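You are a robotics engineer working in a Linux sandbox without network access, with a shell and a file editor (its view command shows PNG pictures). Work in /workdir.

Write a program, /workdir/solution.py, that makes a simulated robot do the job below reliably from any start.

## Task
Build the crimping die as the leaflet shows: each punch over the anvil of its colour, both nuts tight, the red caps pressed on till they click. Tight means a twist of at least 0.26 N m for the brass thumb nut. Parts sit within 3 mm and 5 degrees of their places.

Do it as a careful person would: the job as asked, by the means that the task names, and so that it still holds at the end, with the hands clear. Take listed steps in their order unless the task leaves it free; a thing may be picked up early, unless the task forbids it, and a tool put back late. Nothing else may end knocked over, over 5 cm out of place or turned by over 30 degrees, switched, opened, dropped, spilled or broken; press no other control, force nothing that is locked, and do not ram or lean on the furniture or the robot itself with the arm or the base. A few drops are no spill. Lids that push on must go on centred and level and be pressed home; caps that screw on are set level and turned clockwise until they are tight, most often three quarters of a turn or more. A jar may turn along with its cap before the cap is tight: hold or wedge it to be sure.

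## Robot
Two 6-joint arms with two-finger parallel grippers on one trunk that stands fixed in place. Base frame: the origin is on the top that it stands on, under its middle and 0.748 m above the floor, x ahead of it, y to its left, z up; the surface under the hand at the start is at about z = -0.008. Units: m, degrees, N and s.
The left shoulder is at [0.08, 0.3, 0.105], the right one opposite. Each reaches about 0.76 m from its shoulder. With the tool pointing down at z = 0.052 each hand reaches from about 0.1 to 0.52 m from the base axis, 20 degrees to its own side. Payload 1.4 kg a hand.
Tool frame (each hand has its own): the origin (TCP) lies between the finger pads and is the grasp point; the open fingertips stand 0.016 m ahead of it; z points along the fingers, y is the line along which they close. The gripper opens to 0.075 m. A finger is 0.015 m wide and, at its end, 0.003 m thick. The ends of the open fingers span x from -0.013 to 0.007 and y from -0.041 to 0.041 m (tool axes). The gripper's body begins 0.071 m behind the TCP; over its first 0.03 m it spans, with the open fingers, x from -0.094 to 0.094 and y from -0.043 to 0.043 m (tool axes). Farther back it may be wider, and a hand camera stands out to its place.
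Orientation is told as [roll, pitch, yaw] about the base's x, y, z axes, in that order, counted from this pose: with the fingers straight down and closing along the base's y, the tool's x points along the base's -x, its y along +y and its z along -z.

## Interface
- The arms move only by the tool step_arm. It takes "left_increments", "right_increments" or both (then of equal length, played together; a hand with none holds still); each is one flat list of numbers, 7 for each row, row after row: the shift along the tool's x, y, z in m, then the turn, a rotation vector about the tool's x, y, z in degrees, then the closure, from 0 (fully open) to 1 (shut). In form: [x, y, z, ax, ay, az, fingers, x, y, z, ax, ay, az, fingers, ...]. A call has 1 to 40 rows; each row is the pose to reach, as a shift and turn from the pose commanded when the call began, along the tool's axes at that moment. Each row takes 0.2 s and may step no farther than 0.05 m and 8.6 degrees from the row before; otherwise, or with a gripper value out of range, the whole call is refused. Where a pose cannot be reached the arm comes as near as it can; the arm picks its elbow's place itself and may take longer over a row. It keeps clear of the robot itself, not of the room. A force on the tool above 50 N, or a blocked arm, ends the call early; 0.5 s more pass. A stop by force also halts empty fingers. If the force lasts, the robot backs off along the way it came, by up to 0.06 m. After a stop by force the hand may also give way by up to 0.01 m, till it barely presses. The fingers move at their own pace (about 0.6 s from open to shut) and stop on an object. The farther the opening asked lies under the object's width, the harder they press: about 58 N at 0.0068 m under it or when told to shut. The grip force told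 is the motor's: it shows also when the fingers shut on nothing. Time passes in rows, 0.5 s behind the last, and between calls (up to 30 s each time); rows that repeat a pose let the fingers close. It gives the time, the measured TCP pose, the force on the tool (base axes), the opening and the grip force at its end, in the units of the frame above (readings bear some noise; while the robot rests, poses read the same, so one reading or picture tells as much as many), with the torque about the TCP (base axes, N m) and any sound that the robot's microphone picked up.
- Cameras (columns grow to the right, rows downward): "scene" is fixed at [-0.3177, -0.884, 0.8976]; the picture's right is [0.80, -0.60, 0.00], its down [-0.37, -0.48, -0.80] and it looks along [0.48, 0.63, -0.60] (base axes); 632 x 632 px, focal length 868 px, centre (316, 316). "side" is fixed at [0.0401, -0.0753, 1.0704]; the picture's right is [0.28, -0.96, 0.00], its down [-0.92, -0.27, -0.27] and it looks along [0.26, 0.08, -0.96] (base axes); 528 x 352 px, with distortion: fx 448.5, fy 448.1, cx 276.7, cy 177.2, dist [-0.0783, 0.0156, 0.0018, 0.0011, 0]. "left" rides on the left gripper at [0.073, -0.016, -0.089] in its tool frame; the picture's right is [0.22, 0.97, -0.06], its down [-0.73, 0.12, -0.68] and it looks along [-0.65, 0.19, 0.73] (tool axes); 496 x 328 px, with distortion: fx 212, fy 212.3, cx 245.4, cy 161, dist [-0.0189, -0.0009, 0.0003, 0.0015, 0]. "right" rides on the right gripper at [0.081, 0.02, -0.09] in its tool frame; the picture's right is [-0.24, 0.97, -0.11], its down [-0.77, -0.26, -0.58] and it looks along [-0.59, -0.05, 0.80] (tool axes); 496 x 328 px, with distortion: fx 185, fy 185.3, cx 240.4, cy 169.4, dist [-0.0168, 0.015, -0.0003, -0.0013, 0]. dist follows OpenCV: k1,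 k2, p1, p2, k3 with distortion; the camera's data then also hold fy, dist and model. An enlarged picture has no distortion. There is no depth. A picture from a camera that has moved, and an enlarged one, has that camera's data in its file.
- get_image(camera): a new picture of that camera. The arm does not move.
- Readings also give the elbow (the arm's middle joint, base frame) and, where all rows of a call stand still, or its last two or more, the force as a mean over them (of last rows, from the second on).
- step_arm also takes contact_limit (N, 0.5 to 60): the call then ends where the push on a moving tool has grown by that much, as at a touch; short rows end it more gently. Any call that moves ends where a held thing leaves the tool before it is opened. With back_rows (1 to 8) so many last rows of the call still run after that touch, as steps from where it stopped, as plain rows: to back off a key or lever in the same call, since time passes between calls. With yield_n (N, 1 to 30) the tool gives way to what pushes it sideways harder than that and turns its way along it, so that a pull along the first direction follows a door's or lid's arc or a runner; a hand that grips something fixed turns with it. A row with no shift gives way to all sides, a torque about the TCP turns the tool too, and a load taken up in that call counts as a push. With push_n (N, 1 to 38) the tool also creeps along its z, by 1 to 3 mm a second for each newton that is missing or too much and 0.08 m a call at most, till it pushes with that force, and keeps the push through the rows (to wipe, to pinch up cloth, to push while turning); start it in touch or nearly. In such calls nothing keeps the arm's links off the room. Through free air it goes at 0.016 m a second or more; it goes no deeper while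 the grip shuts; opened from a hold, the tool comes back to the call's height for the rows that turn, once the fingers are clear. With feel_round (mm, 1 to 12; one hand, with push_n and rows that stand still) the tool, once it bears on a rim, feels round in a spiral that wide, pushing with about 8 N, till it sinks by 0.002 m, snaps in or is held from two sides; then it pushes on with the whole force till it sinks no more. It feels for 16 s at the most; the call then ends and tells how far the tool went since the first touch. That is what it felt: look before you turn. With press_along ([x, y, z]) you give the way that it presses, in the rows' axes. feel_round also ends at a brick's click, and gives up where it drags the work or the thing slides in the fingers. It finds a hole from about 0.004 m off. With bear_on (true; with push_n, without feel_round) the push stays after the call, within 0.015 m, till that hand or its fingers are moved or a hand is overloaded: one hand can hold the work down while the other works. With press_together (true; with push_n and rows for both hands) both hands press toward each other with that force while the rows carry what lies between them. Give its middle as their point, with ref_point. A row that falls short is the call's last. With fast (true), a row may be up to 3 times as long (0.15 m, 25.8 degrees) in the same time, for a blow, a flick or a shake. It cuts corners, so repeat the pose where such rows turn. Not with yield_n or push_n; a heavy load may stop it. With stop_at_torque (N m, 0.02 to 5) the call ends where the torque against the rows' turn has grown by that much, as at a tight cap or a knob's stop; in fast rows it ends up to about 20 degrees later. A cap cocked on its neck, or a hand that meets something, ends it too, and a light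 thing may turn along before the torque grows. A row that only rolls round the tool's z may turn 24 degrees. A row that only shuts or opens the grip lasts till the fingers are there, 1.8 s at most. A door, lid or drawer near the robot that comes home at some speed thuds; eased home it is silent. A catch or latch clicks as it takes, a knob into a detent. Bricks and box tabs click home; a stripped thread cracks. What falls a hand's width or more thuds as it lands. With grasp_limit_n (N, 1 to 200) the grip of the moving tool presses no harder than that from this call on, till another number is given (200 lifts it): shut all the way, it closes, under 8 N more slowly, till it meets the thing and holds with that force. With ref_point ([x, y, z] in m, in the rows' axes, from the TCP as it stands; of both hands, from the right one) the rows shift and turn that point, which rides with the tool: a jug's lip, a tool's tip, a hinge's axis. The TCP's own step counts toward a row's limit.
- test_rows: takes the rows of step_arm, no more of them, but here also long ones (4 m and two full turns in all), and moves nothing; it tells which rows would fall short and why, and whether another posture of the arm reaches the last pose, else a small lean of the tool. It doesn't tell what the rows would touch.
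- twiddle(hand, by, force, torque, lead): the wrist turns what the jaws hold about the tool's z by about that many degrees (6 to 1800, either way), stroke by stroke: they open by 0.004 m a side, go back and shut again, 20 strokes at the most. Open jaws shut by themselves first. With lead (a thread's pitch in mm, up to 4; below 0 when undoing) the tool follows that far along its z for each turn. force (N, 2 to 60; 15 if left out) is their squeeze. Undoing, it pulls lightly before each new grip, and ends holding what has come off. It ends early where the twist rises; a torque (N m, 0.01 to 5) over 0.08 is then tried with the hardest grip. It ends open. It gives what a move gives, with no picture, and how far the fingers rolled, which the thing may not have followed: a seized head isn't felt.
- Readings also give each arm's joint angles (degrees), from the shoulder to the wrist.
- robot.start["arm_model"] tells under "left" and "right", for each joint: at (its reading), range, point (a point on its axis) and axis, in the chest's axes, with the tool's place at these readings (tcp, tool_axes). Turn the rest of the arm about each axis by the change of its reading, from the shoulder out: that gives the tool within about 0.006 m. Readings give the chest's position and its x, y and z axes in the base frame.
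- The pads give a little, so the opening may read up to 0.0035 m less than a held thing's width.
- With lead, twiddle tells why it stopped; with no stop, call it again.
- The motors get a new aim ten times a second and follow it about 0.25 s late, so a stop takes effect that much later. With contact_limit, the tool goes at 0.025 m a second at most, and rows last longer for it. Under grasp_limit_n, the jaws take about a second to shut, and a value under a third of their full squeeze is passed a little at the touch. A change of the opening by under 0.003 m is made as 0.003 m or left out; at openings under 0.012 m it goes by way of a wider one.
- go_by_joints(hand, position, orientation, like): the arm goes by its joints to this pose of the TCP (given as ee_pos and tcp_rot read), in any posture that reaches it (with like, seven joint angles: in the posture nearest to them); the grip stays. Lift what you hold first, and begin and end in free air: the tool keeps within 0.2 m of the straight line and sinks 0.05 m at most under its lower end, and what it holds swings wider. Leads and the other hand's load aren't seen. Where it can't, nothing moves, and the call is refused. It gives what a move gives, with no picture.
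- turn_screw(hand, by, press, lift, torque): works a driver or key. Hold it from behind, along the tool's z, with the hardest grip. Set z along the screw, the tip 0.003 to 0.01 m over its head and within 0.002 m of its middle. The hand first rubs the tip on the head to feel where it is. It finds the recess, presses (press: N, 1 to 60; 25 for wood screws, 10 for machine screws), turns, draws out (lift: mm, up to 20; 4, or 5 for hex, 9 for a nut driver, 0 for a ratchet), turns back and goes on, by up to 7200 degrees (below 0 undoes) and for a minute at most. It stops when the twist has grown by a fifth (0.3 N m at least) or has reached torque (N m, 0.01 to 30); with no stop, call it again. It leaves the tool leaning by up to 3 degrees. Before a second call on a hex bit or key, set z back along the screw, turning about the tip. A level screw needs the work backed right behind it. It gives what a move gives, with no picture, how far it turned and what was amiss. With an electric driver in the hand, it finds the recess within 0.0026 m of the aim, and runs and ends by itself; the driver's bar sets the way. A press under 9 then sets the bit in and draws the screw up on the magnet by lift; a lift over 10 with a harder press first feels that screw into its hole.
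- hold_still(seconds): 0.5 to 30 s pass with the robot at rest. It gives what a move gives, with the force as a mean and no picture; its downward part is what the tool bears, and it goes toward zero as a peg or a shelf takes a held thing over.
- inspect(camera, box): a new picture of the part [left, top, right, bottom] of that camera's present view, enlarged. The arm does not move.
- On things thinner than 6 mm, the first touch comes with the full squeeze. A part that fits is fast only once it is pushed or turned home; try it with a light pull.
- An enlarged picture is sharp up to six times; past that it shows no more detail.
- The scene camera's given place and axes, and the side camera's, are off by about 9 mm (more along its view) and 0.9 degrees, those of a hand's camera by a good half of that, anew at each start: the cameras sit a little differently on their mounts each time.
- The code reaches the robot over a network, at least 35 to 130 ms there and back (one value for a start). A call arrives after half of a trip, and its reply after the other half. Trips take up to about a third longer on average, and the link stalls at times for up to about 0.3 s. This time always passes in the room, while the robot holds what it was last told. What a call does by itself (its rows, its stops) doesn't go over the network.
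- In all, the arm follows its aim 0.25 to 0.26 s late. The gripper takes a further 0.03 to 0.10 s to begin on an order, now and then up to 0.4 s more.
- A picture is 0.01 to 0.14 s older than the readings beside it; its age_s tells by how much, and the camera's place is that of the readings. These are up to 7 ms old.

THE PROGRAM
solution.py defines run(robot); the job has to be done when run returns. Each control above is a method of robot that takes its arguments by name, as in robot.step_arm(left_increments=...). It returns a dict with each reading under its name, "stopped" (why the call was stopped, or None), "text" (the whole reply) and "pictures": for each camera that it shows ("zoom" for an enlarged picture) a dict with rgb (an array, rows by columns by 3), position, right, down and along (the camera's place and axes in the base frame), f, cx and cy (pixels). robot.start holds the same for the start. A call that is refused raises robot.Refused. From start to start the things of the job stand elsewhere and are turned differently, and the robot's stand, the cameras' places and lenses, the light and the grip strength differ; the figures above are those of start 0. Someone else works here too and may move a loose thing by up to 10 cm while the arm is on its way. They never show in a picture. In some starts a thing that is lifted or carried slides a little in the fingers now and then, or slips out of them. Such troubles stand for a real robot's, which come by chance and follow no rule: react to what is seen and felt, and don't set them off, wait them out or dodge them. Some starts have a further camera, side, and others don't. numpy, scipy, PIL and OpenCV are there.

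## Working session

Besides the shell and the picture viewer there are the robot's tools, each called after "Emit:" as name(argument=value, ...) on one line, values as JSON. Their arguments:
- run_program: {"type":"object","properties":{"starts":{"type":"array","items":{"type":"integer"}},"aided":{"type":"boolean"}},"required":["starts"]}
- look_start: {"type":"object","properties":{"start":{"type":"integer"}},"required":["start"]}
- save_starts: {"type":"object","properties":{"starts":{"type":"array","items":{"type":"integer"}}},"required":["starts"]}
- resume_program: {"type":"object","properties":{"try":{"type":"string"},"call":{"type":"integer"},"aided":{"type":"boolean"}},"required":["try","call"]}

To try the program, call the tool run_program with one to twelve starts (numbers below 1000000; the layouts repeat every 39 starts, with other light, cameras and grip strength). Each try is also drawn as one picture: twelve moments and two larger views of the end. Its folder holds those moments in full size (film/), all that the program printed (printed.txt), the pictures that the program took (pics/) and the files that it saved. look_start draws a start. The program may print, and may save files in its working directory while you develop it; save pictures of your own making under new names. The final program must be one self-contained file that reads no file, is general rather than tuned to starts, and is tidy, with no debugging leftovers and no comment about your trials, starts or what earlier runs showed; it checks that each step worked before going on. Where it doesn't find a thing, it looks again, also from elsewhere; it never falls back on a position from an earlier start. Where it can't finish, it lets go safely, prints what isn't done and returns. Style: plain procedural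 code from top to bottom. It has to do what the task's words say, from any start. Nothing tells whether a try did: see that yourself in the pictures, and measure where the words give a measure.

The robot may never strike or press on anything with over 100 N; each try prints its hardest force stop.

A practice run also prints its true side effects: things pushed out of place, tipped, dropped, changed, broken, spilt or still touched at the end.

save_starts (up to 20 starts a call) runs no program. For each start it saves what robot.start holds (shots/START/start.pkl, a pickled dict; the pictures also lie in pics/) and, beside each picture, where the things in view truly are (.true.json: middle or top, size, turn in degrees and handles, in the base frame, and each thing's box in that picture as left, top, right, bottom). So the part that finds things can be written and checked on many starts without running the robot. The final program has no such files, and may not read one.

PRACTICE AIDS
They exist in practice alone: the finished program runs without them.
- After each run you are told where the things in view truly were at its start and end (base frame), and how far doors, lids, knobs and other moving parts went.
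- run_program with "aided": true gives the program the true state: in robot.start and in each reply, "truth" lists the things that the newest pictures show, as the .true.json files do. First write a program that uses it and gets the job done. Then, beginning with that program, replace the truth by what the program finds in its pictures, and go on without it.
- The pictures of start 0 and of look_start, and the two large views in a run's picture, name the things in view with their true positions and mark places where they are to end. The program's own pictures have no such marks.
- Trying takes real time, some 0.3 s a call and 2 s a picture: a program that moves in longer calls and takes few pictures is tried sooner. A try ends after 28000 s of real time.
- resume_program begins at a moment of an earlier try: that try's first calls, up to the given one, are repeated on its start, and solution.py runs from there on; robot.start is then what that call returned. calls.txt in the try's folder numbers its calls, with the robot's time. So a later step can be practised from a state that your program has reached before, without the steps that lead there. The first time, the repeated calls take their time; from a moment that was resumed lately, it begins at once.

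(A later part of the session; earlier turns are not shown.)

View /workdir/pics/a.png

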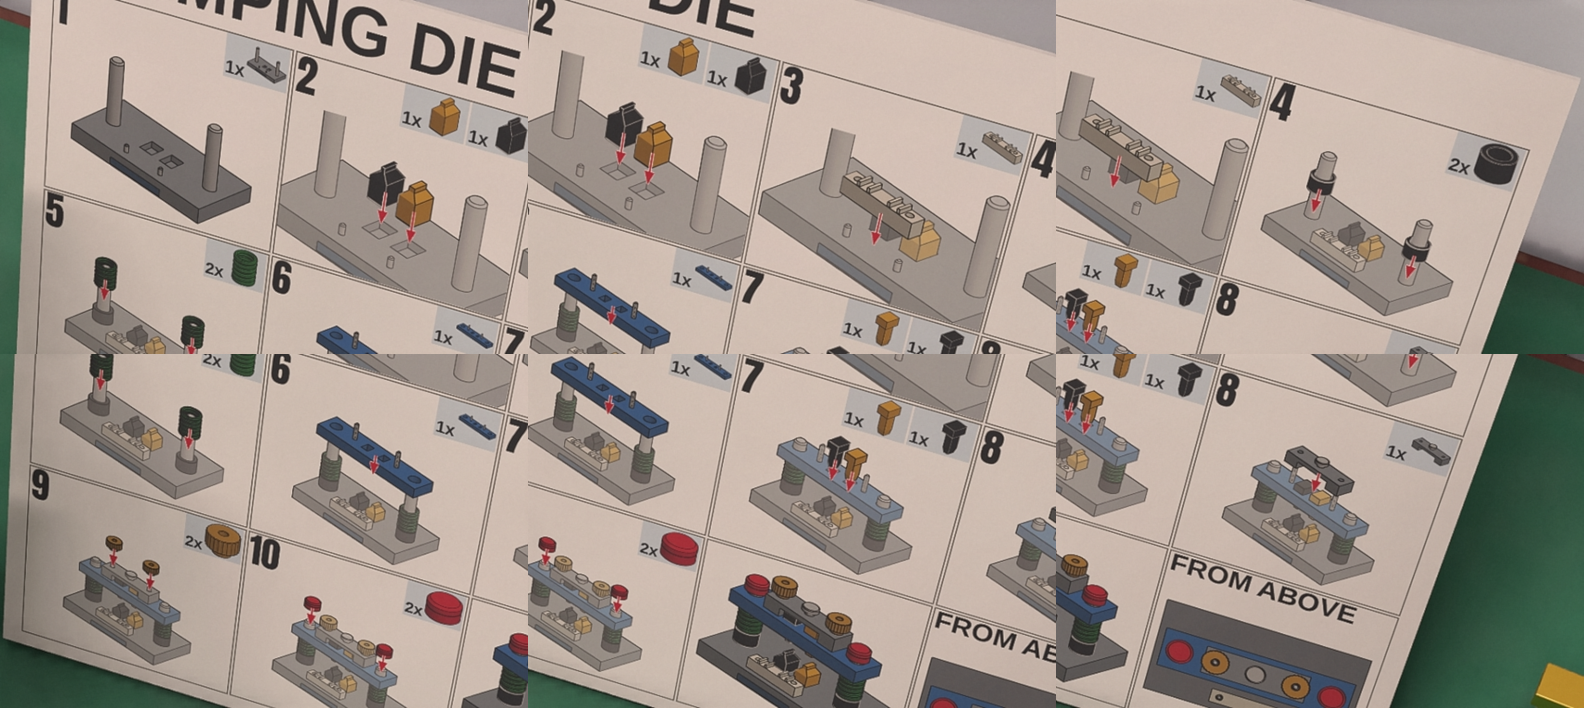

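View /workdir/pics/b.png

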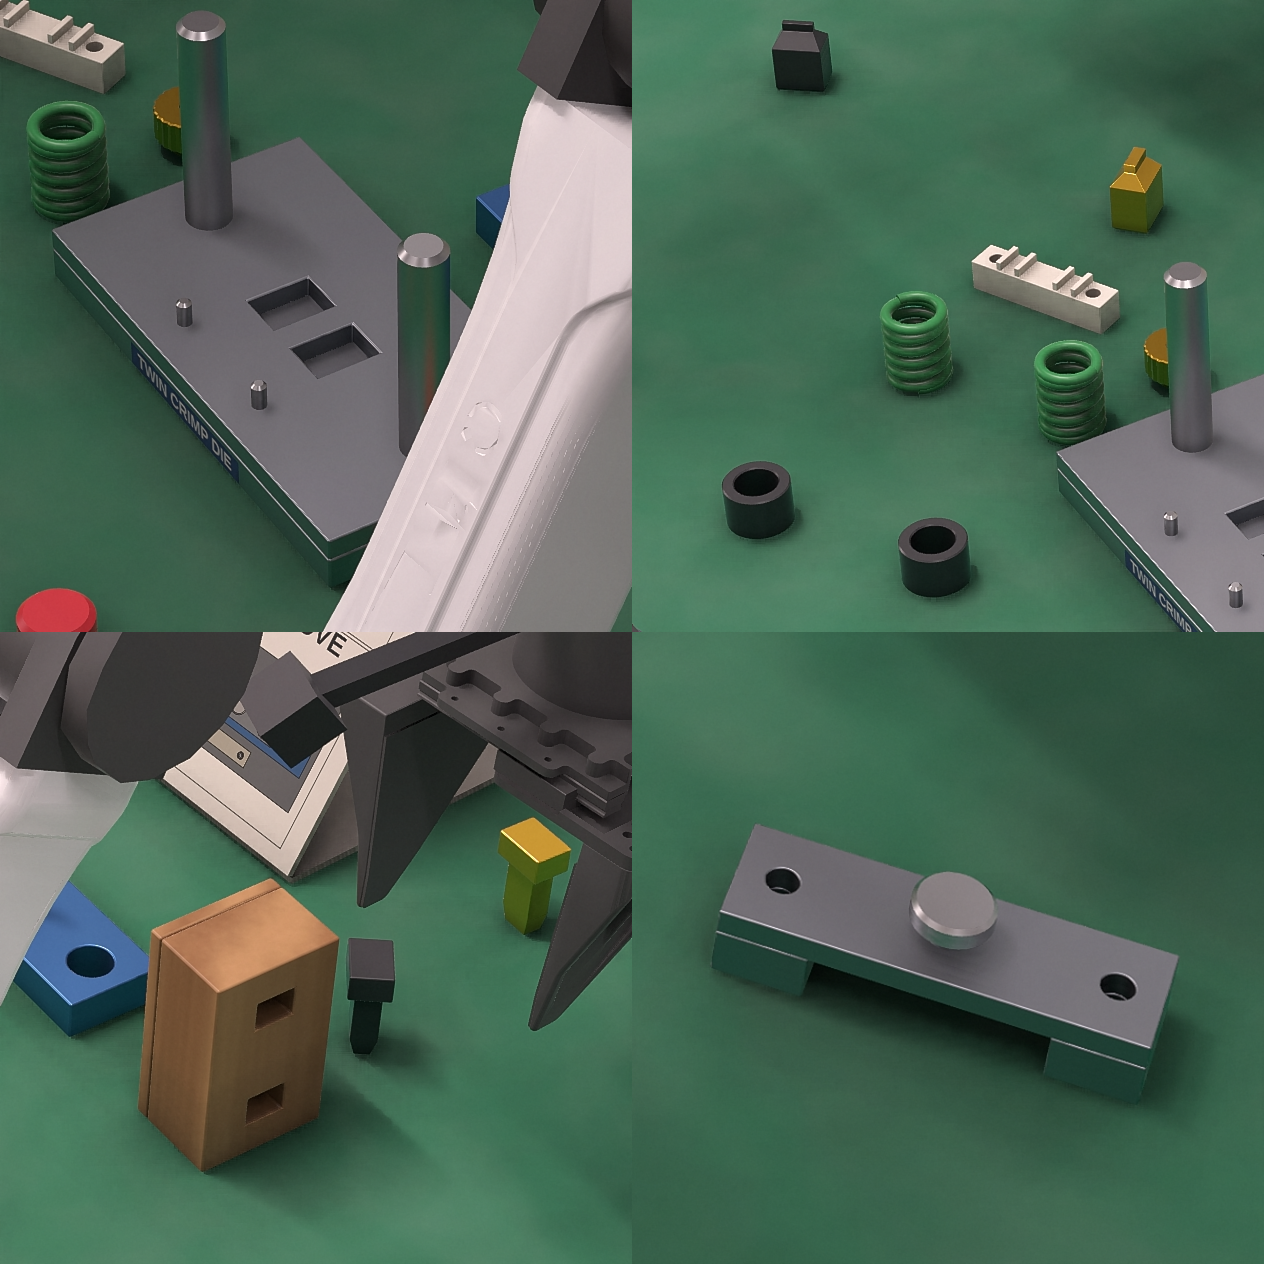

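```bash
cd /workdir; cat > tl.py <<'E'
import json,glob,numpy as np
def truth(i):
    T=[]
    for f in sorted(glob.glob(f'/workdir/shots/{i}/pics/*.true.json')):
        for t in json.load(open(f))['things']:
            if not any(u['name']==t['name'] and u['centre']==t['centre'] for u in T): T.append(t)
    return T
E
python3 - <<'E'
from tl import *
import pickle
keys=set()
for i in range(12):
    T=truth(i)
    for t in T: keys|=set(t)
    s=[t for t in T if t['name']=='die shoe'][0]
    p=[t for t in T if 'plate' in t['name']][0]
    print(i,len(T),s['centre'],s['size'],s['yaw'],s['foot_top_z'],p['size'],[ (t['name'],t['tilt']) for t in T if t['tilt']], 'x',min(t['centre'][0] for t in T),max(t['centre'][0] for t in T),'y',min(t['centre'][1] for t in T),max(t['centre'][1] for t in T))
print(keys)
import collections
S=collections.defaultdict(set)
for i in range(12):
    for t in truth(i): S[t['name']].add(tuple(t['size']))
for k,v in S.items(): print(k,v)
for i in range(12):
    s=pickle.load(open(f'shots/{i}/start.pkl','rb'))
    P=s['pictures']
    print(i,[(k,P[k]['position'].round(2).tolist(),P[k]['f']) for k in ('scene','side')], [(k,(P[k]['position']-s[k+'_ee_pos']).round(3).tolist(),P[k]['along'].round(2).tolist(),P[k]['f'],P[k]['rgb'].shape[:2]) for k in ('left','right')])
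E
```

```text
0 16 [0.282, -0.013, 0.043] [0.184, 0.098, 0.102] -95.0 [-0.008, 0.094] [0.172, 0.041, 0.043] [] x 0.141 0.535 y -0.415 0.403
1 16 [0.149, 0.11, 0.04] [0.171, 0.091, 0.095] 175.0 [-0.007, 0.088] [0.159, 0.038, 0.04] [] x 0.041 0.468 y -0.295 0.463
2 16 [0.3, 0.069, 0.045] [0.171, 0.091, 0.095] -89.0 [-0.002, 0.093] [0.159, 0.038, 0.04] [] x 0.114 0.507 y -0.245 0.45
3 16 [0.224, -0.073, 0.045] [0.167, 0.089, 0.093] -148.0 [-0.002, 0.091] [0.156, 0.037, 0.039] [] x 0.151 0.524 y -0.396 0.423
4 16 [0.223, 0.025, 0.042] [0.185, 0.099, 0.103] -76.0 [-0.01, 0.093] [0.173, 0.041, 0.043] [] x 0.047 0.386 y -0.337 0.413
5 16 [0.238, 0.134, 0.046] [0.183, 0.098, 0.102] 157.0 [-0.005, 0.097] [0.171, 0.041, 0.043] [] x 0.081 0.605 y -0.251 0.588
6 16 [0.326, 0.163, 0.039] [0.175, 0.094, 0.097] -90.0 [-0.01, 0.088] [0.164, 0.039, 0.041] [] x 0.124 0.423 y -0.23 0.609
7 16 [0.307, 0.175, 0.041] [0.171, 0.091, 0.095] 82.0 [-0.007, 0.088] [0.16, 0.038, 0.04] [] x 0.11 0.588 y -0.168 0.617
8 16 [0.334, -0.002, 0.041] [0.18, 0.096, 0.1] 2.0 [-0.009, 0.091] [0.168, 0.04, 0.042] [] x 0.181 0.463 y -0.186 0.441
9 16 [0.375, -0.257, 0.048] [0.181, 0.096, 0.1] -91.0 [-0.002, 0.098] [0.169, 0.04, 0.042] [] x 0.156 0.475 y -0.436 0.158
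10 16 [0.345, 0.003, 0.042] [0.184, 0.098, 0.102] -63.0 [-0.01, 0.093] [0.172, 0.041, 0.043] [] x 0.124 0.5 y -0.37 0.377
11 16 [0.395, -0.051, 0.04] [0.17, 0.091, 0.095] 178.0 [-0.007, 0.087] [0.159, 0.038, 0.04] [] x 0.147 0.523 y -0.422 0.232
{'centre', 'name', 'foot_top_z', 'box', 'tilt', 'yaw', 'size'}
die shoe {(0.175, 0.094, 0.097), (0.184, 0.098, 0.102), (0.18, 0.096, 0.1), (0.167, 0.089, 0.093), (0.181, 0.096, 0.1), (0.17, 0.091, 0.095), (0.185, 0.099, 0.103), (0.183, 0.098, 0.102), (0.171, 0.091, 0.095)}
black anvil {(0.016, 0.023, 0.033), (0.016, 0.022, 0.033), (0.015, 0.021, 0.03), (0.016, 0.021, 0.031), (0.016, 0.022, 0.032), (0.015, 0.02, 0.03)}
black punch {(0.016, 0.023, 0.042), (0.016, 0.022, 0.042), (0.015, 0.02, 0.038), (0.015, 0.021, 0.039), (0.016, 0.021, 0.04), (0.016, 0.022, 0.041)}
gold anvil {(0.016, 0.023, 0.033), (0.016, 0.022, 0.033), (0.015, 0.021, 0.03), (0.016, 0.021, 0.031), (0.016, 0.022, 0.032), (0.015, 0.02, 0.03)}
gold punch {(0.016, 0.023, 0.042), (0.016, 0.022, 0.042), (0.015, 0.02, 0.038), (0.015, 0.021, 0.039), (0.016, 0.021, 0.04), (0.016, 0.022, 0.041)}
white terminal guide {(0.059, 0.013, 0.017), (0.061, 0.013, 0.017), (0.062, 0.014, 0.018), (0.066, 0.014, 0.019), (0.066, 0.014, 0.018), (0.064, 0.014, 0.018)}
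stop collar {(0.024, 0.024, 0.017), (0.025, 0.025, 0.017), (0.025, 0.025, 0.018), (0.027, 0.027, 0.019), (0.026, 0.026, 0.018), (0.027, 0.027, 0.018)}
green die spring {(0.026, 0.026, 0.032), (0.027, 0.027, 0.034), (0.025, 0.025, 0.032), (0.026, 0.026, 0.033), (0.028, 0.028, 0.035), (0.027, 0.027, 0.035)}
blue punch plate {(0.159, 0.038, 0.04), (0.172, 0.041, 0.043), (0.16, 0.038, 0.04), (0.168, 0.04, 0.042), (0.164, 0.039, 0.041), (0.156, 0.037, 0.039), (0.169, 0.04, 0.042), (0.171, 0.041, 0.043), (0.173, 0.041, 0.043)}
clamp bridge {(0.094, 0.028, 0.028), (0.095, 0.029, 0.029), (0.085, 0.026, 0.026), (0.087, 0.027, 0.027), (0.092, 0.028, 0.028), (0.094, 0.029, 0.029), (0.087, 0.026, 0.026), (0.09, 0.027, 0.027)}
brass thumb nut {(0.024, 0.024, 0.017), (0.024, 0.024, 0.018), (0.025, 0.025, 0.018), (0.026, 0.026, 0.019), (0.026, 0.026, 0.018), (0.023, 0.023, 0.017)}
red pillar cap {(0.023, 0.023, 0.014), (0.024, 0.024, 0.014), (0.025, 0.025, 0.014), (0.023, 0.023, 0.013), (0.022, 0.022, 0.013)}
leaflet {(0.407, 0.187, 0.257), (0.391, 0.179, 0.247)}
0 [('scene', [-0.32, -0.88, 0.9], 868.2), ('side', [0.04, -0.08, 1.07], 448.5)] [('left', [-0.071, -0.015, 0.091], [0.63, 0.19, -0.75], 212.0, (328, 496)), ('right', [-0.078, 0.02, 0.092], [0.57, -0.05, -0.82], 185.0, (328, 496))]
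1 [('scene', [-0.49, -0.76, 0.84], 849.8), ('side', [-0.03, -0.06, 1.07], 406.0)] [('left', [-0.074, -0.013, 0.093], [0.68, 0.11, -0.72], 226.3, (328, 496)), ('right', [-0.079, 0.016, 0.094], [0.57, -0.07, -0.82], 222.8, (328, 496))]
2 [('scene', [-0.12, -0.38, 0.86], 654.3), ('side', [-0.2, 0.82, 1.12], 453.0)] [('left', [-0.077, -0.014, 0.092], [0.68, 0.13, -0.73], 226.1, (328, 496)), ('right', [-0.068, 0.019, 0.088], [0.66, -0.2, -0.72], 207.7, (328, 496))]
3 [('scene', [-0.3, -0.92, 0.9], 868.2), ('side', [0.02, 0.03, 1.09], 342.2)] [('left', [-0.083, -0.018, 0.094], [0.57, 0.07, -0.82], 211.0, (328, 496)), ('right', [-0.078, 0.02, 0.092], [0.55, -0.17, -0.82], 188.6, (328, 496))]
4 [('scene', [-0.2, 0.51, 0.84], 613.0), ('side', [-0.31, -0.85, 0.92], 435.3)] [('left', [-0.079, -0.018, 0.092], [0.64, 0.14, -0.75], 222.1, (328, 496)), ('right', [-0.075, 0.015, 0.092], [0.57, -0.17, -0.81], 221.0, (328, 496))]
5 [('scene', [-0.13, -0.44, 0.8], 794.4), ('side', [-0.47, -0.97, 1.22], 444.1)] [('left', [-0.077, -0.023, 0.095], [0.57, 0.12, -0.81], 213.2, (328, 496)), ('right', [-0.08, 0.015, 0.092], [0.64, -0.19, -0.75], 205.6, (328, 496))]
6 [('scene', [-0.25, -0.66, 1.09], 868.2), ('side', [-0.25, 0.72, 0.85], 394.1)] [('left', [-0.084, -0.019, 0.095], [0.65, 0.18, -0.74], 212.4, (328, 496)), ('right', [-0.075, 0.013, 0.093], [0.55, -0.16, -0.82], 232.8, (328, 496))]
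7 [('scene', [-0.17, -0.42, 0.76], 688.9), ('side', [-0.51, -0.89, 1.24], 439.7)] [('left', [-0.08, -0.015, 0.091], [0.62, 0.1, -0.77], 193.4, (328, 496)), ('right', [-0.079, 0.02, 0.093], [0.67, -0.1, -0.74], 204.4, (328, 496))]
8 [('scene', [-0.16, -0.38, 0.7], 868.2), ('side', [-0.51, -0.7, 1.3], 422.5)] [('left', [-0.073, -0.014, 0.092], [0.61, 0.16, -0.77], 189.7, (328, 496)), ('right', [-0.084, 0.013, 0.095], [0.59, -0.17, -0.79], 199.9, (328, 496))]
9 [('scene', [0.63, 0.37, 0.83], 615.7), ('side', [0.03, -0.95, 1.0], 453.0)] [('left', [-0.08, -0.015, 0.096], [0.64, 0.2, -0.74], 222.9, (328, 496)), ('right', [-0.083, 0.018, 0.097], [0.68, -0.09, -0.73], 208.3, (328, 496))]
10 [('scene', [-0.13, -0.76, 1.06], 868.2), ('side', [-0.28, 0.65, 1.05], 439.7)] [('left', [-0.086, -0.013, 0.095], [0.58, 0.11, -0.8], 217.5, (328, 496)), ('right', [-0.079, 0.019, 0.094], [0.55, -0.19, -0.81], 200.7, (328, 496))]
11 [('scene', [-0.24, 0.35, 0.83], 760.7), ('side', [0.47, 0.53, 0.83], 439.4)] [('left', [-0.071, -0.022, 0.089], [0.65, 0.12, -0.75], 193.9, (328, 496)), ('right', [-0.072, 0.013, 0.092], [0.6, -0.15, -0.79], 191.1, (328, 496))]
```

```bash
cd /workdir; cat > solution.py <<'E'
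import numpy as np, cv2, time, os, pickle
from scipy.spatial.transform import Rotation as Ro
LOG=[]
def show(r,h='right',tag=''):
    print(tag,r['time_s'],r[h+'_ee_pos'],r[h+'_tcp_rot'],r[h+'_joint angles'],r[h+'_ft_force'],r['stopped'],list(r['pictures']),round(time.time()%1000,1))
def run(robot):
    print(os.getcwd())
    r=robot.step_arm(right_increments=[0,0,0,0,0,0,0]);print(r['text']);print(r.keys());show(r)
    for ax in range(3):
        for s in [1]*8+[-1]*12+[1]*4:
            d=[0]*7; d[ax]=s*0.001
            r=robot.step_arm(right_increments=d);show(r,tag=f'{ax} {s}')
    for ax in range(3,6):
        for s in [1]*5+[-1]*8+[1]*3:
            d=[0]*7; d[ax]=s*0.7
            r=robot.step_arm(right_increments=d);show(r,tag=f'{ax} {s}')
    r=robot.go_by_joints(hand='right',position=[0.25,-0.08,0.15],orientation=[0,-25,50]);print(r['text']);show(r)
    r=robot.get_image(camera='right');print(r['text'],r.keys(),time.time()%1000)
    r=robot.get_image(camera='scene');print(time.time()%1000)
    r=robot.inspect(camera='right',box=[150,50,350,182]);print(r['text'],r.keys(),time.time()%1000)
    r=robot.hold_still(seconds=5);show(r)
    r=robot.test_rows(right_increments=[-.3,0,0,0,0,0,0]);print(r)
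E
```

```text
(no output)
```

Emit:
run_program(starts=[0])

```text
start 0: the program ran to its end; ended at 101 s after 127 calls; force stops 0; side effects: none; picture: runs/003_start0/film.png
truly, at the start (base frame, m): die shoe middle [0.282, -0.013, 0.043], turned -95.0 degrees; black anvil middle [0.314, 0.403, 0.008], turned -134.0 degrees; black punch middle [0.437, -0.226, 0.013], turned 137.0 degrees; gold anvil middle [0.374, 0.22, 0.008], turned -53.0 degrees; gold punch middle [0.535, -0.215, 0.013], turned -7.0 degrees; white terminal guide middle [0.308, 0.192, 0.001], turned -68.0 degrees; stop collar middle [0.141, 0.14, 0.001], turned 162.0 degrees; green die spring middle [0.238, 0.181, 0.009], turned 164.0 degrees; stop collar middle [0.177, 0.069, 0.001], turned -36.0 degrees; green die spring middle [0.27, 0.114, 0.009], turned 8.0 degrees; blue punch plate middle [0.383, -0.074, 0.013], turned 84.0 degrees; clamp bridge middle [0.371, -0.415, 0.006], turned -62.0 degrees; brass thumb nut middle [0.321, 0.114, 0.001], turned -58.0 degrees; red pillar cap middle [0.144, -0.069, -0.001], turned 71.0 degrees; brass thumb nut middle [0.242, -0.207, 0.001], turned -78.0 degrees; red pillar cap middle [0.259, -0.137, -0.001], turned 137.0 degrees
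truly, at the end (base frame, m): die shoe middle [0.282, -0.013, 0.043], turned -95.0 degrees; black anvil middle [0.314, 0.403, 0.008], turned -134.0 degrees; black punch middle [0.437, -0.226, 0.013], turned 137.0 degrees; gold anvil middle [0.374, 0.22, 0.008], turned -53.0 degrees; gold punch middle [0.535, -0.215, 0.013], turned -7.0 degrees; white terminal guide middle [0.308, 0.192, 0.001], turned -68.0 degrees; stop collar middle [0.141, 0.14, 0.001], turned 162.0 degrees; green die spring middle [0.238, 0.181, 0.009], turned 164.0 degrees; stop collar middle [0.177, 0.069, 0.001], turned -36.0 degrees; green die spring middle [0.27, 0.114, 0.009], turned 8.0 degrees; blue punch plate middle [0.383, -0.074, 0.013], turned 84.0 degrees; clamp bridge middle [0.371, -0.415, 0.006], turned -62.0 degrees; brass thumb nut middle [0.321, 0.114, 0.001], turned -58.0 degrees; red pillar cap middle [0.144, -0.069, -0.001], turned 71.0 degrees; brass thumb nut middle [0.242, -0.207, 0.001], turned -78.0 degrees; red pillar cap middle [0.259, -0.137, -0.001], turned 137.0 degrees
.4, 26.3, 0.0, 73.7, 81.5, 89.7, 1.2] [5.3, -0.4, 1.2] None [] 188.7
5 -1 89.0 [0.3982, -0.2966, 0.1188] [0.2, 1.6, 0.0] [0.4, 26.4, 0.0, 73.7, 81.6, 89.8, 0.4] [0.6, 0.6, 0.9] None [] 189.1
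5 -1 89.8 [0.3983, -0.2966, 0.1188] [0.3, 1.6, 0.5] [0.5, 26.4, 0.0, 73.7, 81.5, 89.7, 0.0] [1.3, -0.5, -0.8] None [] 189.5
5 -1 90.5 [0.3982, -0.2973, 0.1189] [0.2, 1.6, 1.3] [0.4, 26.4, 0.0, 73.7, 81.6, 89.8, -0.9] [-0.9, -0.5, 0.2] None [] 189.8
5 -1 91.3 [0.3985, -0.2977, 0.1184] [0.3, 1.5, 2.0] [0.5, 26.4, 0.0, 73.8, 81.4, 89.8, -1.6] [1.6, 0.3, 1.4] None [] 190.2
5 1 92.1 [0.3984, -0.297, 0.1185] [0.3, 1.6, 1.5] [0.5, 26.4, 0.0, 73.8, 81.4, 89.8, -1.0] [0.3, -0.7, 0.4] None [] 190.8
5 1 92.8 [0.3984, -0.297, 0.1185] [0.3, 1.6, 1.0] [0.4, 26.4, 0.0, 73.8, 81.4, 89.8, -0.5] [-0.5, 0.0, 0.5] None [] 191.2
5 1 93.6 [0.3984, -0.297, 0.1185] [0.2, 1.6, 0.2] [0.3, 26.4, 0.0, 73.8, 81.4, 89.8, 0.2] [0.0, -0.1, 0.6] None [] 191.5
time_s: 94.9
left_ee_pos: [0.3956, 0.2959, 0.1116]
left_tcp_rot: [-0.4, 1.7, -0.2]
left_ft_force: [0.1, -0.4, 0.1]
left_ft_torque: [0.0, -0.02, 0.02]
left_width: 0.0749
left_finger_force: 0.0
left_joint angles: [0.4, 25.8, 0.0, 76.3, 79.7, 89.6, 0.2]
left_elbow: [0.1949, 0.299, 0.343]
right_ee_pos: [0.2505, -0.0793, 0.1496]
right_tcp_rot: [0.1, -24.7, 49.6]
right_ft_force: [0.9, -0.7, -1.3]
right_ft_torque: [0.05, 0.01, 0.01]
right_width: 0.0749
right_finger_force: 0.1
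right_joint angles: [49.1, -8.8, 0.0, 107.9, 56.1, 89.7, -0.5]
right_elbow: [0.0472, -0.315, 0.3661]
chest position: [0.0, -0.0001, 0.1051]
chest axes: [[1.0, 0.0, 0.0], [0.0, 1.0, 0.0], [0.0, 0.0, 1.0]]
 94.9 [0.2505, -0.0793, 0.1496] [0.1, -24.7, 49.6] [49.1, -8.8, 0.0, 107.9, 56.1, 89.7, -0.5] [0.9, -0.7, -1.3] None [] 192.2
taken dict_keys(['stopped', 'text', 'taken', 'pictures']) 192.616464138031
193.06079602241516
2.45 times; it has an f, cx and cy of its own dict_keys(['stopped', 'text', '2.45 times; it has an f, cx and cy of its own', 'pictures']) 193.33109283447266
 100.7 [0.2501, -0.0798, 0.1491] [0.1, -24.7, 49.6] [49.0, -9.0, 0.0, 108.2, 56.0, 89.6, -0.5] [-0.3, 0.4, -0.6] None [] 195.5
{'stopped': None, 'text': 'right hand would fall short: row 1 (row 1: joint 4 at its end (1 is at the shoulder); short by 0.122 m and 0.0 degrees; no clear posture reaches the last pose from here)', 'right hand would fall short': 'row 1 (row 1: joint 4 at its end (1 is at the shoulder); short by 0.122 m and 0.0 degrees; no clear posture reaches the last pose from here)', 'pictures': {}}
```

```bash
cd /workdir; d=$(ls -d runs/* | tail -1); echo $d; sed -e 's/None \[\]//' -e 's/, /,/g' $d/printed.txt | head -150; ls $d/pics
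```

```text
runs/003_start0
/workdir/runs/003_start0
time_s: 1.3
left_ee_pos: [0.3956,0.2961,0.1116]
left_tcp_rot: [-0.4,1.7,-0.2]
left_ft_force: [-0.4,0.2,-0.3]
left_mean force: [-0.07,0.05,0.02]
left_ft_torque: [0.0,0.01,0.03]
left_width: 0.0749
left_finger_force: 0.1
left_joint angles: [0.4,25.8,0.0,76.3,79.7,89.6,0.2]
left_elbow: [0.1949,0.299,0.343]
right_ee_pos: [0.3979,-0.2967,0.1184]
right_tcp_rot: [0.2,1.7,0.1]
right_ft_force: [0.0,-0.3,-0.8]
right_mean force: [-0.14,0.16,0.1]
right_ft_torque: [-0.01,0.01,-0.01]
right_width: 0.0749
right_finger_force: 0.0
right_joint angles: [0.4,26.4,0.0,73.7,81.6,89.8,0.4]
right_elbow: [0.1979,-0.2992,0.3409]
right joints allow a turn about the tool's z of: [120.0,-120.0]
chest position: [0.0,-0.0001,0.1051]
chest axes: [[1.0,0.0,0.0],[0.0,1.0,0.0],[0.0,0.0,1.0]]
dict_keys(['stopped','text','time_s','left_ee_pos','left_tcp_rot','left_ft_force','left_mean force','left_ft_torque','left_width','left_finger_force','left_joint angles','left_elbow','right_ee_pos','right_tcp_rot','right_ft_force','right_mean force','right_ft_torque','right_width','right_finger_force','right_joint angles','right_elbow',"right joints allow a turn about the tool's z of",'chest position','chest axes','pictures'])
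 1.3 [0.3979,-0.2967,0.1184] [0.2,1.7,0.1] [0.4,26.4,0.0,73.7,81.6,89.8,0.4] [0.0,-0.3,-0.8]  144.7
0 1 2.0 [0.3971,-0.2965,0.1173] [0.2,2.0,0.1] [0.4,26.4,0.0,74.1,81.5,89.8,0.4] [1.3,0.6,1.7]  145.0
0 1 2.8 [0.3959,-0.2966,0.1172] [0.2,2.0,0.1] [0.4,26.1,0.0,74.5,81.4,89.8,0.4] [6.6,0.6,1.2]  145.4
0 1 3.6 [0.3956,-0.297,0.1175] [0.2,2.0,0.0] [0.4,26.1,0.0,74.5,81.5,89.8,0.3] [2.6,-0.7,0.9]  145.8
0 1 4.4 [0.3944,-0.2967,0.1174] [0.2,2.1,0.1] [0.4,25.8,0.0,74.9,81.3,89.8,0.4] [2.2,-1.1,0.1]  146.2
0 1 5.1 [0.3932,-0.2966,0.1171] [0.2,2.1,0.1] [0.4,25.5,0.0,75.5,81.1,89.8,0.4] [2.2,-0.3,0.4]  146.5
0 1 5.9 [0.3924,-0.296,0.1178] [0.2,2.0,0.1] [0.5,25.3,0.0,75.5,81.1,89.8,0.4] [2.2,-0.9,0.8]  147.1
0 1 6.7 [0.3912,-0.2962,0.1177] [0.2,2.0,0.1] [0.5,25.0,0.0,76.0,81.0,89.8,0.4] [2.0,-0.1,0.2]  147.4
0 1 7.4 [0.3899,-0.2964,0.1176] [0.2,2.0,0.1] [0.5,24.7,0.0,76.4,80.8,89.8,0.4] [2.5,0.5,0.2]  147.8
0 -1 8.2 [0.3902,-0.2962,0.1178] [0.2,2.0,0.1] [0.5,24.8,0.0,76.3,80.9,89.8,0.4] [-0.1,-0.3,-0.5]  148.1
0 -1 9.0 [0.3919,-0.2966,0.1192] [0.2,1.6,0.1] [0.4,24.9,0.0,75.8,80.9,89.8,0.4] [-1.8,0.7,-0.2]  148.5
0 -1 9.8 [0.3933,-0.2963,0.1189] [0.2,1.6,0.1] [0.5,25.1,0.0,75.6,80.9,89.8,0.4] [-2.4,0.5,-0.8]  148.8
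0 -1 10.5 [0.3944,-0.296,0.1196] [0.2,1.5,0.1] [0.5,25.3,0.0,75.0,81.1,89.8,0.4] [-2.3,0.8,-1.3]  149.2
0 -1 11.3 [0.3952,-0.2966,0.1192] [0.2,1.5,0.1] [0.4,25.5,0.0,74.9,81.1,89.8,0.4] [-1.1,0.0,0.3]  149.7
0 -1 12.1 [0.3952,-0.2966,0.1192] [0.2,1.5,0.1] [0.4,25.5,0.0,74.9,81.1,89.8,0.4] [-1.1,0.3,-0.9]  150.1
0 -1 12.8 [0.3974,-0.2965,0.1195] [0.2,1.5,0.1] [0.4,26.0,0.0,74.1,81.4,89.8,0.4] [-2.2,-0.8,-0.5]  150.5
0 -1 13.6 [0.3982,-0.2968,0.119] [0.2,1.5,0.1] [0.4,26.2,0.0,73.8,81.4,89.8,0.4] [-2.4,0.1,-1.3]  150.8
0 -1 14.3 [0.3991,-0.2965,0.1195] [0.2,1.5,0.1] [0.4,26.5,0.0,73.4,81.6,89.8,0.4] [-0.3,-0.6,0.1]  151.2
0 -1 15.1 [0.3997,-0.2969,0.1192] [0.2,1.6,0.0] [0.4,26.7,0.0,73.1,81.7,89.8,0.4] [-1.5,0.3,-0.9]  151.6
0 -1 15.9 [0.3997,-0.2969,0.1192] [0.2,1.6,0.0] [0.4,26.7,0.0,73.2,81.7,89.8,0.4] [-1.5,1.0,-1.1]  151.9
0 -1 16.7 [0.4013,-0.2961,0.1193] [0.2,1.5,0.1] [0.5,27.1,0.0,72.5,81.9,89.8,0.4] [-3.9,-0.2,-2.1]  152.4
0 1 17.4 [0.4015,-0.2964,0.1194] [0.2,1.5,0.1] [0.4,27.1,0.0,72.5,81.9,89.8,0.4] [0.4,-0.2,0.6]  152.8
0 1 18.2 [0.4008,-0.2963,0.1187] [0.2,1.7,0.1] [0.5,27.1,0.0,72.7,81.9,89.8,0.4] [1.0,0.6,-0.3]  153.2
0 1 19.0 [0.3993,-0.2963,0.1168] [0.2,2.0,0.1] [0.5,27.0,0.0,73.3,81.7,89.8,0.4] [1.4,0.0,0.4]  153.5
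0 1 19.7 [0.3977,-0.2964,0.1167] [0.2,2.1,0.1] [0.5,26.7,0.0,73.8,81.6,89.8,0.4] [1.9,0.3,0.1]  153.9
1 1 20.5 [0.3977,-0.2964,0.1167] [0.2,2.1,0.1] [0.5,26.7,0.0,73.8,81.6,89.8,0.4] [1.3,-0.3,0.5]  154.3
1 1 21.3 [0.3974,-0.2956,0.1166] [0.2,2.1,0.1] [0.6,26.7,0.0,73.8,81.6,89.8,0.5] [0.8,-0.2,0.3]  154.6
1 1 22.0 [0.3975,-0.295,0.1163] [0.2,2.1,0.1] [0.7,26.7,0.0,74.0,81.5,89.8,0.6] [0.8,-0.2,1.0]  155.2
1 1 22.8 [0.3975,-0.2936,0.1161] [0.2,2.1,0.1] [0.9,26.7,0.0,74.0,81.5,89.8,0.8] [-0.4,-1.0,-0.6]  155.5
1 1 23.6 [0.3975,-0.2937,0.1162] [0.2,2.1,0.1] [0.9,26.7,0.0,74.0,81.5,89.8,0.8] [0.2,0.7,-0.9]  155.9
1 1 24.3 [0.3974,-0.2923,0.1164] [0.2,2.1,0.1] [1.0,26.7,0.0,74.0,81.5,89.8,0.9] [0.7,0.3,-0.6]  156.3
1 1 25.1 [0.3975,-0.2914,0.1163] [0.2,2.1,0.1] [1.2,26.7,0.0,74.0,81.5,89.8,1.1] [0.1,-0.3,-0.4]  156.7
1 1 25.9 [0.398,-0.2903,0.1169] [0.2,2.0,0.1] [1.4,26.6,0.0,73.8,81.5,89.8,1.3] [1.0,-0.1,-0.6]  157.0
1 -1 26.6 [0.398,-0.2903,0.1169] [0.2,2.0,0.1] [1.4,26.7,0.0,73.8,81.5,89.8,1.3] [0.9,-1.2,-0.3]  157.4
1 -1 27.4 [0.398,-0.291,0.117] [0.2,2.0,0.0] [1.2,26.7,0.0,73.8,81.5,89.8,1.3] [-1.0,-0.6,-1.4]  157.9
1 -1 28.2 [0.398,-0.2909,0.1171] [0.2,1.9,0.0] [1.2,26.7,0.0,73.8,81.5,89.8,1.3] [0.0,-0.5,-1.2]  158.2
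1 -1 28.9 [0.3983,-0.292,0.1171] [0.2,1.9,0.0] [1.1,26.6,0.0,73.8,81.5,89.8,1.2] [1.1,0.0,-0.7]  158.6
1 -1 29.7 [0.3982,-0.2932,0.1173] [0.2,1.9,0.0] [0.9,26.7,0.0,73.8,81.5,89.8,1.0] [0.7,1.1,-0.3]  158.9
1 -1 30.5 [0.3982,-0.2944,0.117] [0.2,1.9,0.0] [0.8,26.6,0.0,73.8,81.5,89.8,0.8] [1.7,0.2,0.7]  159.3
1 -1 31.2 [0.3977,-0.2956,0.1172] [0.2,2.0,0.0] [0.6,26.6,0.0,73.8,81.6,89.8,0.6] [0.5,-0.2,-0.2]  159.7
1 -1 32.0 [0.398,-0.2959,0.1171] [0.2,2.0,0.0] [0.5,26.7,0.0,73.8,81.5,89.8,0.5] [1.2,0.7,0.6]  160.0
1 -1 32.8 [0.3976,-0.2973,0.1169] [0.2,2.0,0.0] [0.3,26.6,0.0,73.8,81.5,89.8,0.3] [1.9,0.6,1.3]  160.5
1 -1 33.5 [0.3976,-0.2973,0.1169] [0.2,2.0,0.0] [0.3,26.6,0.0,73.8,81.5,89.8,0.3] [2.1,0.1,0.5]  160.9
1 -1 34.3 [0.3978,-0.2979,0.1171] [0.2,2.0,0.1] [0.2,26.6,0.0,73.8,81.6,89.8,0.2] [-0.1,0.4,0.3]  161.3
1 -1 35.1 [0.3979,-0.2996,0.1178] [0.2,2.0,0.0] [0.0,26.6,0.0,73.7,81.7,89.8,-0.1] [0.2,0.4,-0.4]  161.6
1 1 35.9 [0.398,-0.2991,0.1178] [0.2,1.9,0.1] [0.0,26.6,0.0,73.7,81.6,89.8,0.0] [1.6,0.2,0.2]  162.0
1 1 36.6 [0.3979,-0.2991,0.1178] [0.2,2.0,0.1] [0.1,26.6,0.0,73.7,81.7,89.8,0.0] [1.3,0.5,0.4]  162.4
1 1 37.4 [0.3978,-0.2985,0.1176] [0.2,2.0,0.2] [0.2,26.6,0.0,73.7,81.7,89.8,0.0] [-0.3,-0.6,-0.7]  162.8
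1 1 38.2 [0.398,-0.2976,0.1175] [0.2,2.0,0.1] [0.3,26.6,0.0,73.7,81.7,89.8,0.1] [-0.5,-0.2,-1.8]  163.3
2 1 38.9 [0.3985,-0.2976,0.1173] [0.2,1.8,0.1] [0.3,26.6,0.0,73.7,81.5,89.8,0.1] [1.6,0.8,0.0]  163.7
2 1 39.7 [0.3985,-0.2976,0.1173] [0.2,1.8,0.1] [0.3,26.6,0.0,73.7,81.5,89.8,0.1] [0.9,-0.3,1.5]  164.0
2 1 40.5 [0.3984,-0.2972,0.115] [0.2,1.9,0.1] [0.3,26.6,0.0,74.2,81.0,89.8,0.2] [1.7,-0.5,1.0]  164.4
2 1 41.2 [0.3976,-0.2972,0.1139] [0.2,2.1,0.1] [0.3,26.6,0.0,74.6,80.9,89.8,0.2] [-2.0,0.8,-1.4]  164.7
2 1 42.0 [0.3981,-0.2971,0.1136] [0.2,1.9,0.1] [0.3,26.6,0.0,74.6,80.7,89.8,0.2] [1.3,-0.4,0.3]  165.1
2 1 42.8 [0.3987,-0.2975,0.1127] [0.2,1.8,0.1] [0.3,26.6,0.0,74.8,80.4,89.8,0.2] [5.4,-0.3,1.9]  165.5
2 1 43.5 [0.3982,-0.2986,0.1117] [0.2,1.9,0.0] [0.1,26.6,0.0,75.1,80.2,89.8,0.1] [6.9,0.7,1.5]  166.0
2 1 44.3 [0.3978,-0.2974,0.1099] [0.2,2.0,0.1] [0.3,26.6,0.0,75.5,79.9,89.8,0.2] [1.4,0.8,0.1]  166.3
2 -1 45.1 [0.3976,-0.2975,0.1104] [0.2,2.0,0.0] [0.3,26.5,0.0,75.5,80.0,89.8,0.3] [3.9,0.8,1.4]  166.7
2 -1 45.9 [0.3975,-0.2973,0.1101] [0.2,2.1,0.1] [0.3,26.6,0.0,75.5,80.0,89.8,0.2] [0.4,-0.2,-0.3]  167.0
2 -1 46.6 [0.3976,-0.2971,0.1116] [0.2,1.9,0.1] [0.3,26.5,0.0,75.3,80.2,89.8,0.3] [5.8,-0.4,0.7]  167.4
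2 -1 47.4 [0.3973,-0.2972,0.1121] [0.2,2.1,0.1] [0.3,26.5,0.0,75.1,80.5,89.8,0.2] [-0.7,0.2,-0.1]  167.8
2 -1 48.2 [0.3973,-0.2972,0.1135] [0.2,2.0,0.1] [0.3,26.5,0.0,74.9,80.7,89.8,0.3] [2.7,-0.3,-0.2]  168.1
2 -1 48.9 [0.3971,-0.2973,0.114] [0.2,2.1,0.1] [0.3,26.5,0.0,74.7,80.9,89.8,0.3] [0.2,-0.3,-0.4]  168.6
2 -1 49.7 [0.3973,-0.2976,0.1153] [0.2,2.0,0.1] [0.3,26.5,0.0,74.4,81.1,89.8,0.2] [0.4,-0.4,-1.0]  169.0
2 -1 50.5 [0.3973,-0.2972,0.1171] [0.2,1.9,0.1] [0.3,26.5,0.0,74.0,81.4,89.8,0.3] [-2.4,-0.7,-1.5]  169.4
2 -1 51.2 [0.3975,-0.2976,0.1185] [0.2,1.9,0.1] [0.3,26.5,0.0,73.7,81.8,89.8,0.2] [0.0,0.4,-0.4]  169.7
2 -1 52.0 [0.3979,-0.2972,0.1201] [0.2,1.8,0.1] [0.3,26.4,0.0,73.3,82.0,89.8,0.3] [5.0,-2.0,0.7]  170.1
2 -1 52.8 [0.3976,-0.2972,0.1211] [0.2,1.8,0.1] [0.3,26.5,0.0,73.1,82.3,89.8,0.3] [-1.1,0.1,-1.3]  170.4
2 -1 53.5 [0.3974,-0.2976,0.1222] [0.2,1.8,0.1] [0.3,26.5,0.0,72.9,82.5,89.8,0.2] [-1.0,-0.1,-1.3]  170.8
2 1 54.3 [0.3979,-0.2974,0.1222] [0.2,1.7,0.1] [0.3,26.4,0.0,72.9,82.4,89.8,0.3] [4.0,0.5,2.3]  171.3
2 1 55.1 [0.398,-0.2968,0.1212] [0.2,1.7,0.1] [0.4,26.5,0.0,73.0,82.2,89.8,0.3] [2.6,-0.1,2.2]  171.6
2 1 55.9 [0.3974,-0.2966,0.1195] [0.2,1.9,0.1] [0.4,26.5,0.0,73.4,82.0,89.8,0.3] [-2.0,-0.4,-1.0]  172.0
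2 1 56.6 [0.3975,-0.2975,0.1182] [0.2,1.9,0.1] [0.3,26.5,0.0,73.7,81.7,89.8,0.2] [2.3,0.2,0.8]  172.4
3 1 57.4 [0.3974,-0.2976,0.1181] [-0.4,2.0,0.1] [0.5,26.5,0.0,73.7,81.7,90.4,0.5] [0.0,-1.1,0.7]  172.8
3 1 58.2 [0.3973,-0.297,0.1181] [-0.9,2.0,0.1] [0.9,26.5,0.0,73.8,81.7,90.9,0.8] [-1.1,-1.4,-0.5]  173.1
3 1 58.9 [0.3975,-0.2973,0.1183] [-1.8,1.9,0.1] [1.2,26.5,0.0,73.7,81.7,91.8,1.1] [1.7,-0.6,0.8]  173.5
3 1 59.7 [0.3973,-0.2965,0.1183] [-2.3,1.9,0.1] [1.5,26.5,0.0,73.8,81.7,92.2,1.4] [-1.1,-0.1,-0.1]  174.1
3 1 60.6 [0.3973,-0.2968,0.1184] [-3.1,1.9,0.1] [1.8,26.5,0.0,73.7,81.7,93.0,1.7] [-2.9,-0.8,-0.5]  174.5
3 -1 61.3 [0.398,-0.2964,0.1181] [-2.7,1.7,0.1] [1.7,26.5,0.0,73.8,81.6,92.7,1.7] [1.0,0.2,0.3]  174.9
3 -1 62.1 [0.3977,-0.2964,0.1179] [-2.2,1.9,0.1] [1.5,26.5,0.0,73.8,81.6,92.1,1.4] [-1.5,0.3,-0.2]  175.2
3 -1 62.9 [0.3985,-0.2966,0.118] [-1.3,1.6,0.0] [1.0,26.4,0.0,73.8,81.4,91.3,1.1] [7.8,2.0,1.9]  175.6
3 -1 63.6 [0.3976,-0.2965,0.118] [-0.8,1.9,0.0] [0.9,26.5,0.0,73.8,81.6,90.8,0.9] [0.3,0.4,0.2]  176.0
3 -1 64.4 [0.3985,-0.2958,0.1179] [0.1,1.7,0.0] [0.6,26.5,0.0,73.8,81.4,89.9,0.6] [1.4,0.0,0.8]  176.3
3 -1 65.2 [0.3981,-0.2956,0.1187] [0.6,1.8,0.0] [0.4,26.5,0.0,73.6,81.7,89.4,0.4] [-1.7,1.4,-0.9]  176.9
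3 -1 66.0 [0.3988,-0.2961,0.1177] [1.4,1.6,-0.1] [0.0,26.4,0.0,73.9,81.3,88.6,0.1] [6.7,0.3,1.4]  177.2
3 -1 66.7 [0.398,-0.2956,0.1179] [1.9,1.8,-0.1] [-0.1,26.5,0.0,73.8,81.5,88.1,-0.1] [-1.4,0.1,-0.6]  177.6
3 1 67.5 [0.398,-0.296,0.1179] [1.8,1.8,-0.1] [-0.2,26.5,0.0,73.8,81.5,88.2,-0.1] [-0.2,0.2,-0.2]  178.0
3 1 68.3 [0.3979,-0.2969,0.1173] [1.2,1.9,-0.1] [-0.1,26.5,0.0,74.0,81.4,88.8,0.1] [0.1,-0.6,0.0]  178.4
3 1 69.0 [0.3973,-0.2972,0.1174] [0.3,1.9,0.0] [0.2,26.5,0.0,74.0,81.5,89.7,0.2] [-5.2,-0.9,-3.6]  178.7
4 1 69.8 [0.3974,-0.2976,0.1186] [0.2,2.1,0.0] [0.3,26.6,0.0,73.5,81.9,89.8,0.2] [-1.9,-0.3,-0.4]  179.1
4 1 70.6 [0.3972,-0.2978,0.1195] [0.2,2.8,0.0] [0.2,27.4,0.0,72.3,83.1,89.7,0.2] [-4.1,-0.5,-0.5]  179.6
4 1 71.3 [0.3971,-0.2974,0.1185] [0.2,3.6,-0.1] [0.3,28.1,0.0,71.6,83.9,89.8,0.3] [-5.1,0.1,-2.0]  180.0
4 1 72.1 [0.3983,-0.2976,0.1182] [0.2,4.3,-0.1] [0.2,29.3,0.0,70.1,85.0,89.8,0.3] [-7.5,-0.3,-2.5]  180.4
4 1 72.9 [0.3981,-0.2967,0.1183] [0.2,5.1,0.0] [0.4,30.0,0.0,69.2,85.9,89.8,0.4] [-6.8,-1.9,-1.7]  180.7
4 -1 73.7 [0.3981,-0.2974,0.1171] [0.2,4.7,0.0] [0.3,29.5,0.0,70.1,85.0,89.7,0.3] [2.2,-0.3,0.5]  181.1
4 -1 74.4 [0.398,-0.2976,0.1167] [0.2,4.4,-0.1] [0.2,29.1,0.0,70.7,84.5,89.7,0.3] [0.7,-0.2,1.2]  181.5
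4 -1 75.2 [0.3983,-0.298,0.1165] [0.2,3.4,-0.2] [0.2,28.3,0.0,71.8,83.3,89.7,0.3] [6.8,-0.3,2.4]  181.9
4 -1 76.0 [0.3982,-0.2965,0.1172] [0.3,2.7,-0.1] [0.4,27.5,0.0,72.7,82.6,89.7,0.4] [7.1,-1.2,3.0]  182.4
4 -1 76.7 [0.3981,-0.2976,0.1169] [0.2,2.1,-0.1] [0.2,26.8,0.0,73.6,81.7,89.8,0.4] [7.2,-0.2,2.0]  182.8
4 -1 77.5 [0.3982,-0.2971,0.1171] [0.1,1.4,-0.1] [0.4,26.1,0.0,74.4,80.9,89.9,0.5] [2.6,-0.7,0.2]  183.1
4 -1 78.3 [0.3979,-0.2972,0.1166] [0.2,0.8,0.1] [0.3,25.5,0.0,75.3,80.0,89.8,0.2] [4.0,-0.6,1.1]  183.5
4 -1 79.0 [0.3984,-0.2975,0.1174] [0.1,0.0,0.0] [0.3,24.8,0.0,76.0,79.3,89.9,0.3] [3.9,0.6,1.2]  183.9
4 1 79.8 [0.3977,-0.2977,0.1171] [0.1,0.3,0.0] [0.3,24.9,0.0,76.0,79.4,89.9,0.3] [-3.4,0.2,-1.9]  184.2
4 1 80.6 [0.3973,-0.2968,0.1194] [0.1,0.8,0.1] [0.5,25.3,0.0,75.0,80.5,89.9,0.4] [-4.0,-0.5,-1.4]  184.6
4 1 81.3 [0.3983,-0.2966,0.1188] [0.3,1.7,0.1] [0.4,26.4,0.0,73.7,81.5,89.7,0.3] [-3.2,0.4,-1.8]  185.1
5 1 82.1 [0.3985,-0.2968,0.1189] [0.2,1.6,-0.3] [0.3,26.4,0.0,73.7,81.5,89.8,0.7] [0.5,-0.4,-0.3]  185.5
5 1 82.9 [0.3983,-0.2971,0.1181] [0.2,1.7,-1.3] [0.2,26.4,0.0,73.8,81.4,89.8,1.4] [0.6,1.0,0.3]  185.9
5 1 83.6 [0.398,-0.2966,0.1181] [0.2,1.7,-1.8] [0.2,26.4,0.0,73.9,81.5,89.8,2.0] [-0.8,0.1,0.2]  186.3
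5 1 84.4 [0.3982,-0.2965,0.1182] [0.2,1.6,-2.5] [0.2,26.4,0.0,73.9,81.4,89.8,2.6] [1.1,0.1,0.8]  186.6
5 1 85.2 [0.3981,-0.2958,0.1181] [0.1,1.7,-3.2] [0.2,26.4,0.0,73.9,81.4,89.8,3.3] [-0.2,0.2,0.5]  187.0
5 -1 85.9 [0.3981,-0.2954,0.1181] [0.1,1.7,-2.7] [0.3,26.4,0.0,73.9,81.4,89.8,3.0] [-0.9,-0.7,0.0]  187.4
5 -1 86.7 [0.3982,-0.2954,0.1188] [0.2,1.6,-2.2] [0.3,26.3,0.0,73.7,81.5,89.8,2.5] [3.9,0.4,1.7]  188.0
5 -1 87.5 [0.398,-0.2963,0.1185] [0.2,1.7,-1.5] [0.3,26.4,0.0,73.7,81.5,89.8,1.8] [-1.8,-1.0,0.2]  188.3
5 -1 88.2 [0.3982,-0.2958,0.1189] [0.2,1.6,-0.8] [0.4,26.3,0.0,73.7,81.5,89.7,1.2] [5.3,-0.4,1.2]  188.7
5 -1 89.0 [0.3982,-0.2966,0.1188] [0.2,1.6,0.0] [0.4,26.4,0.0,73.7,81.6,89.8,0.4] [0.6,0.6,0.9]  189.1
5 -1 89.8 [0.3983,-0.2966,0.1188] [0.3,1.6,0.5] [0.5,26.4,0.0,73.7,81.5,89.7,0.0] [1.3,-0.5,-0.8]  189.5
5 -1 90.5 [0.3982,-0.2973,0.1189] [0.2,1.6,1.3] [0.4,26.4,0.0,73.7,81.6,89.8,-0.9] [-0.9,-0.5,0.2]  189.8
5 -1 91.3 [0.3985,-0.2977,0.1184] [0.3,1.5,2.0] [0.5,26.4,0.0,73.8,81.4,89.8,-1.6] [1.6,0.3,1.4]  190.2
5 1 92.1 [0.3984,-0.297,0.1185] [0.3,1.6,1.5] [0.5,26.4,0.0,73.8,81.4,89.8,-1.0] [0.3,-0.7,0.4]  190.8
5 1 92.8 [0.3984,-0.297,0.1185] [0.3,1.6,1.0] [0.4,26.4,0.0,73.8,81.4,89.8,-0.5] [-0.5,0.0,0.5]  191.2
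5 1 93.6 [0.3984,-0.297,0.1185] [0.2,1.6,0.2] [0.3,26.4,0.0,73.8,81.4,89.8,0.2] [0.0,-0.1,0.6]  191.5
time_s: 94.9
left_ee_pos: [0.3956,0.2959,0.1116]
left_tcp_rot: [-0.4,1.7,-0.2]
left_ft_force: [0.1,-0.4,0.1]
left_ft_torque: [0.0,-0.02,0.02]
000_left.json
000_left.png
000_right.json
000_right.png
000_scene.json
000_scene.png
000_side.json
000_side.png
140_right.json
140_right.png
141_scene.json
141_scene.png
142_zoom.json
142_zoom.png
```

```bash
cd /workdir; cat > mont.py <<'E'
import sys,cv2,numpy as np
def mont(ims,cols,out='/workdir/pics/a.png',w=None):
    ims=[cv2.imread(i) if isinstance(i,str) else i for i in ims]
    if w: ims=[cv2.resize(i,(w,int(i.shape[0]*w/i.shape[1])),interpolation=cv2.INTER_AREA if w<i.shape[1] else cv2.INTER_CUBIC) for i in ims]
    H=max(i.shape[0] for i in ims);W=max(i.shape[1] for i in ims)
    rows=-(-len(ims)//cols)
    M=np.zeros((rows*H,cols*W,3),np.uint8)
    for k,i in enumerate(ims): M[k//cols*H:k//cols*H+i.shape[0],k%cols*W:k%cols*W+i.shape[1]]=i
    cv2.imwrite(out,M)
if __name__=='__main__':
    mont(sys.argv[3:],int(sys.argv[1]),w=int(sys.argv[2]) or None)
E
python3 mont.py 2 744 runs/003_start0/pics/140_right.png runs/003_start0/pics/142_zoom.png
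```

```text
(no output)
```

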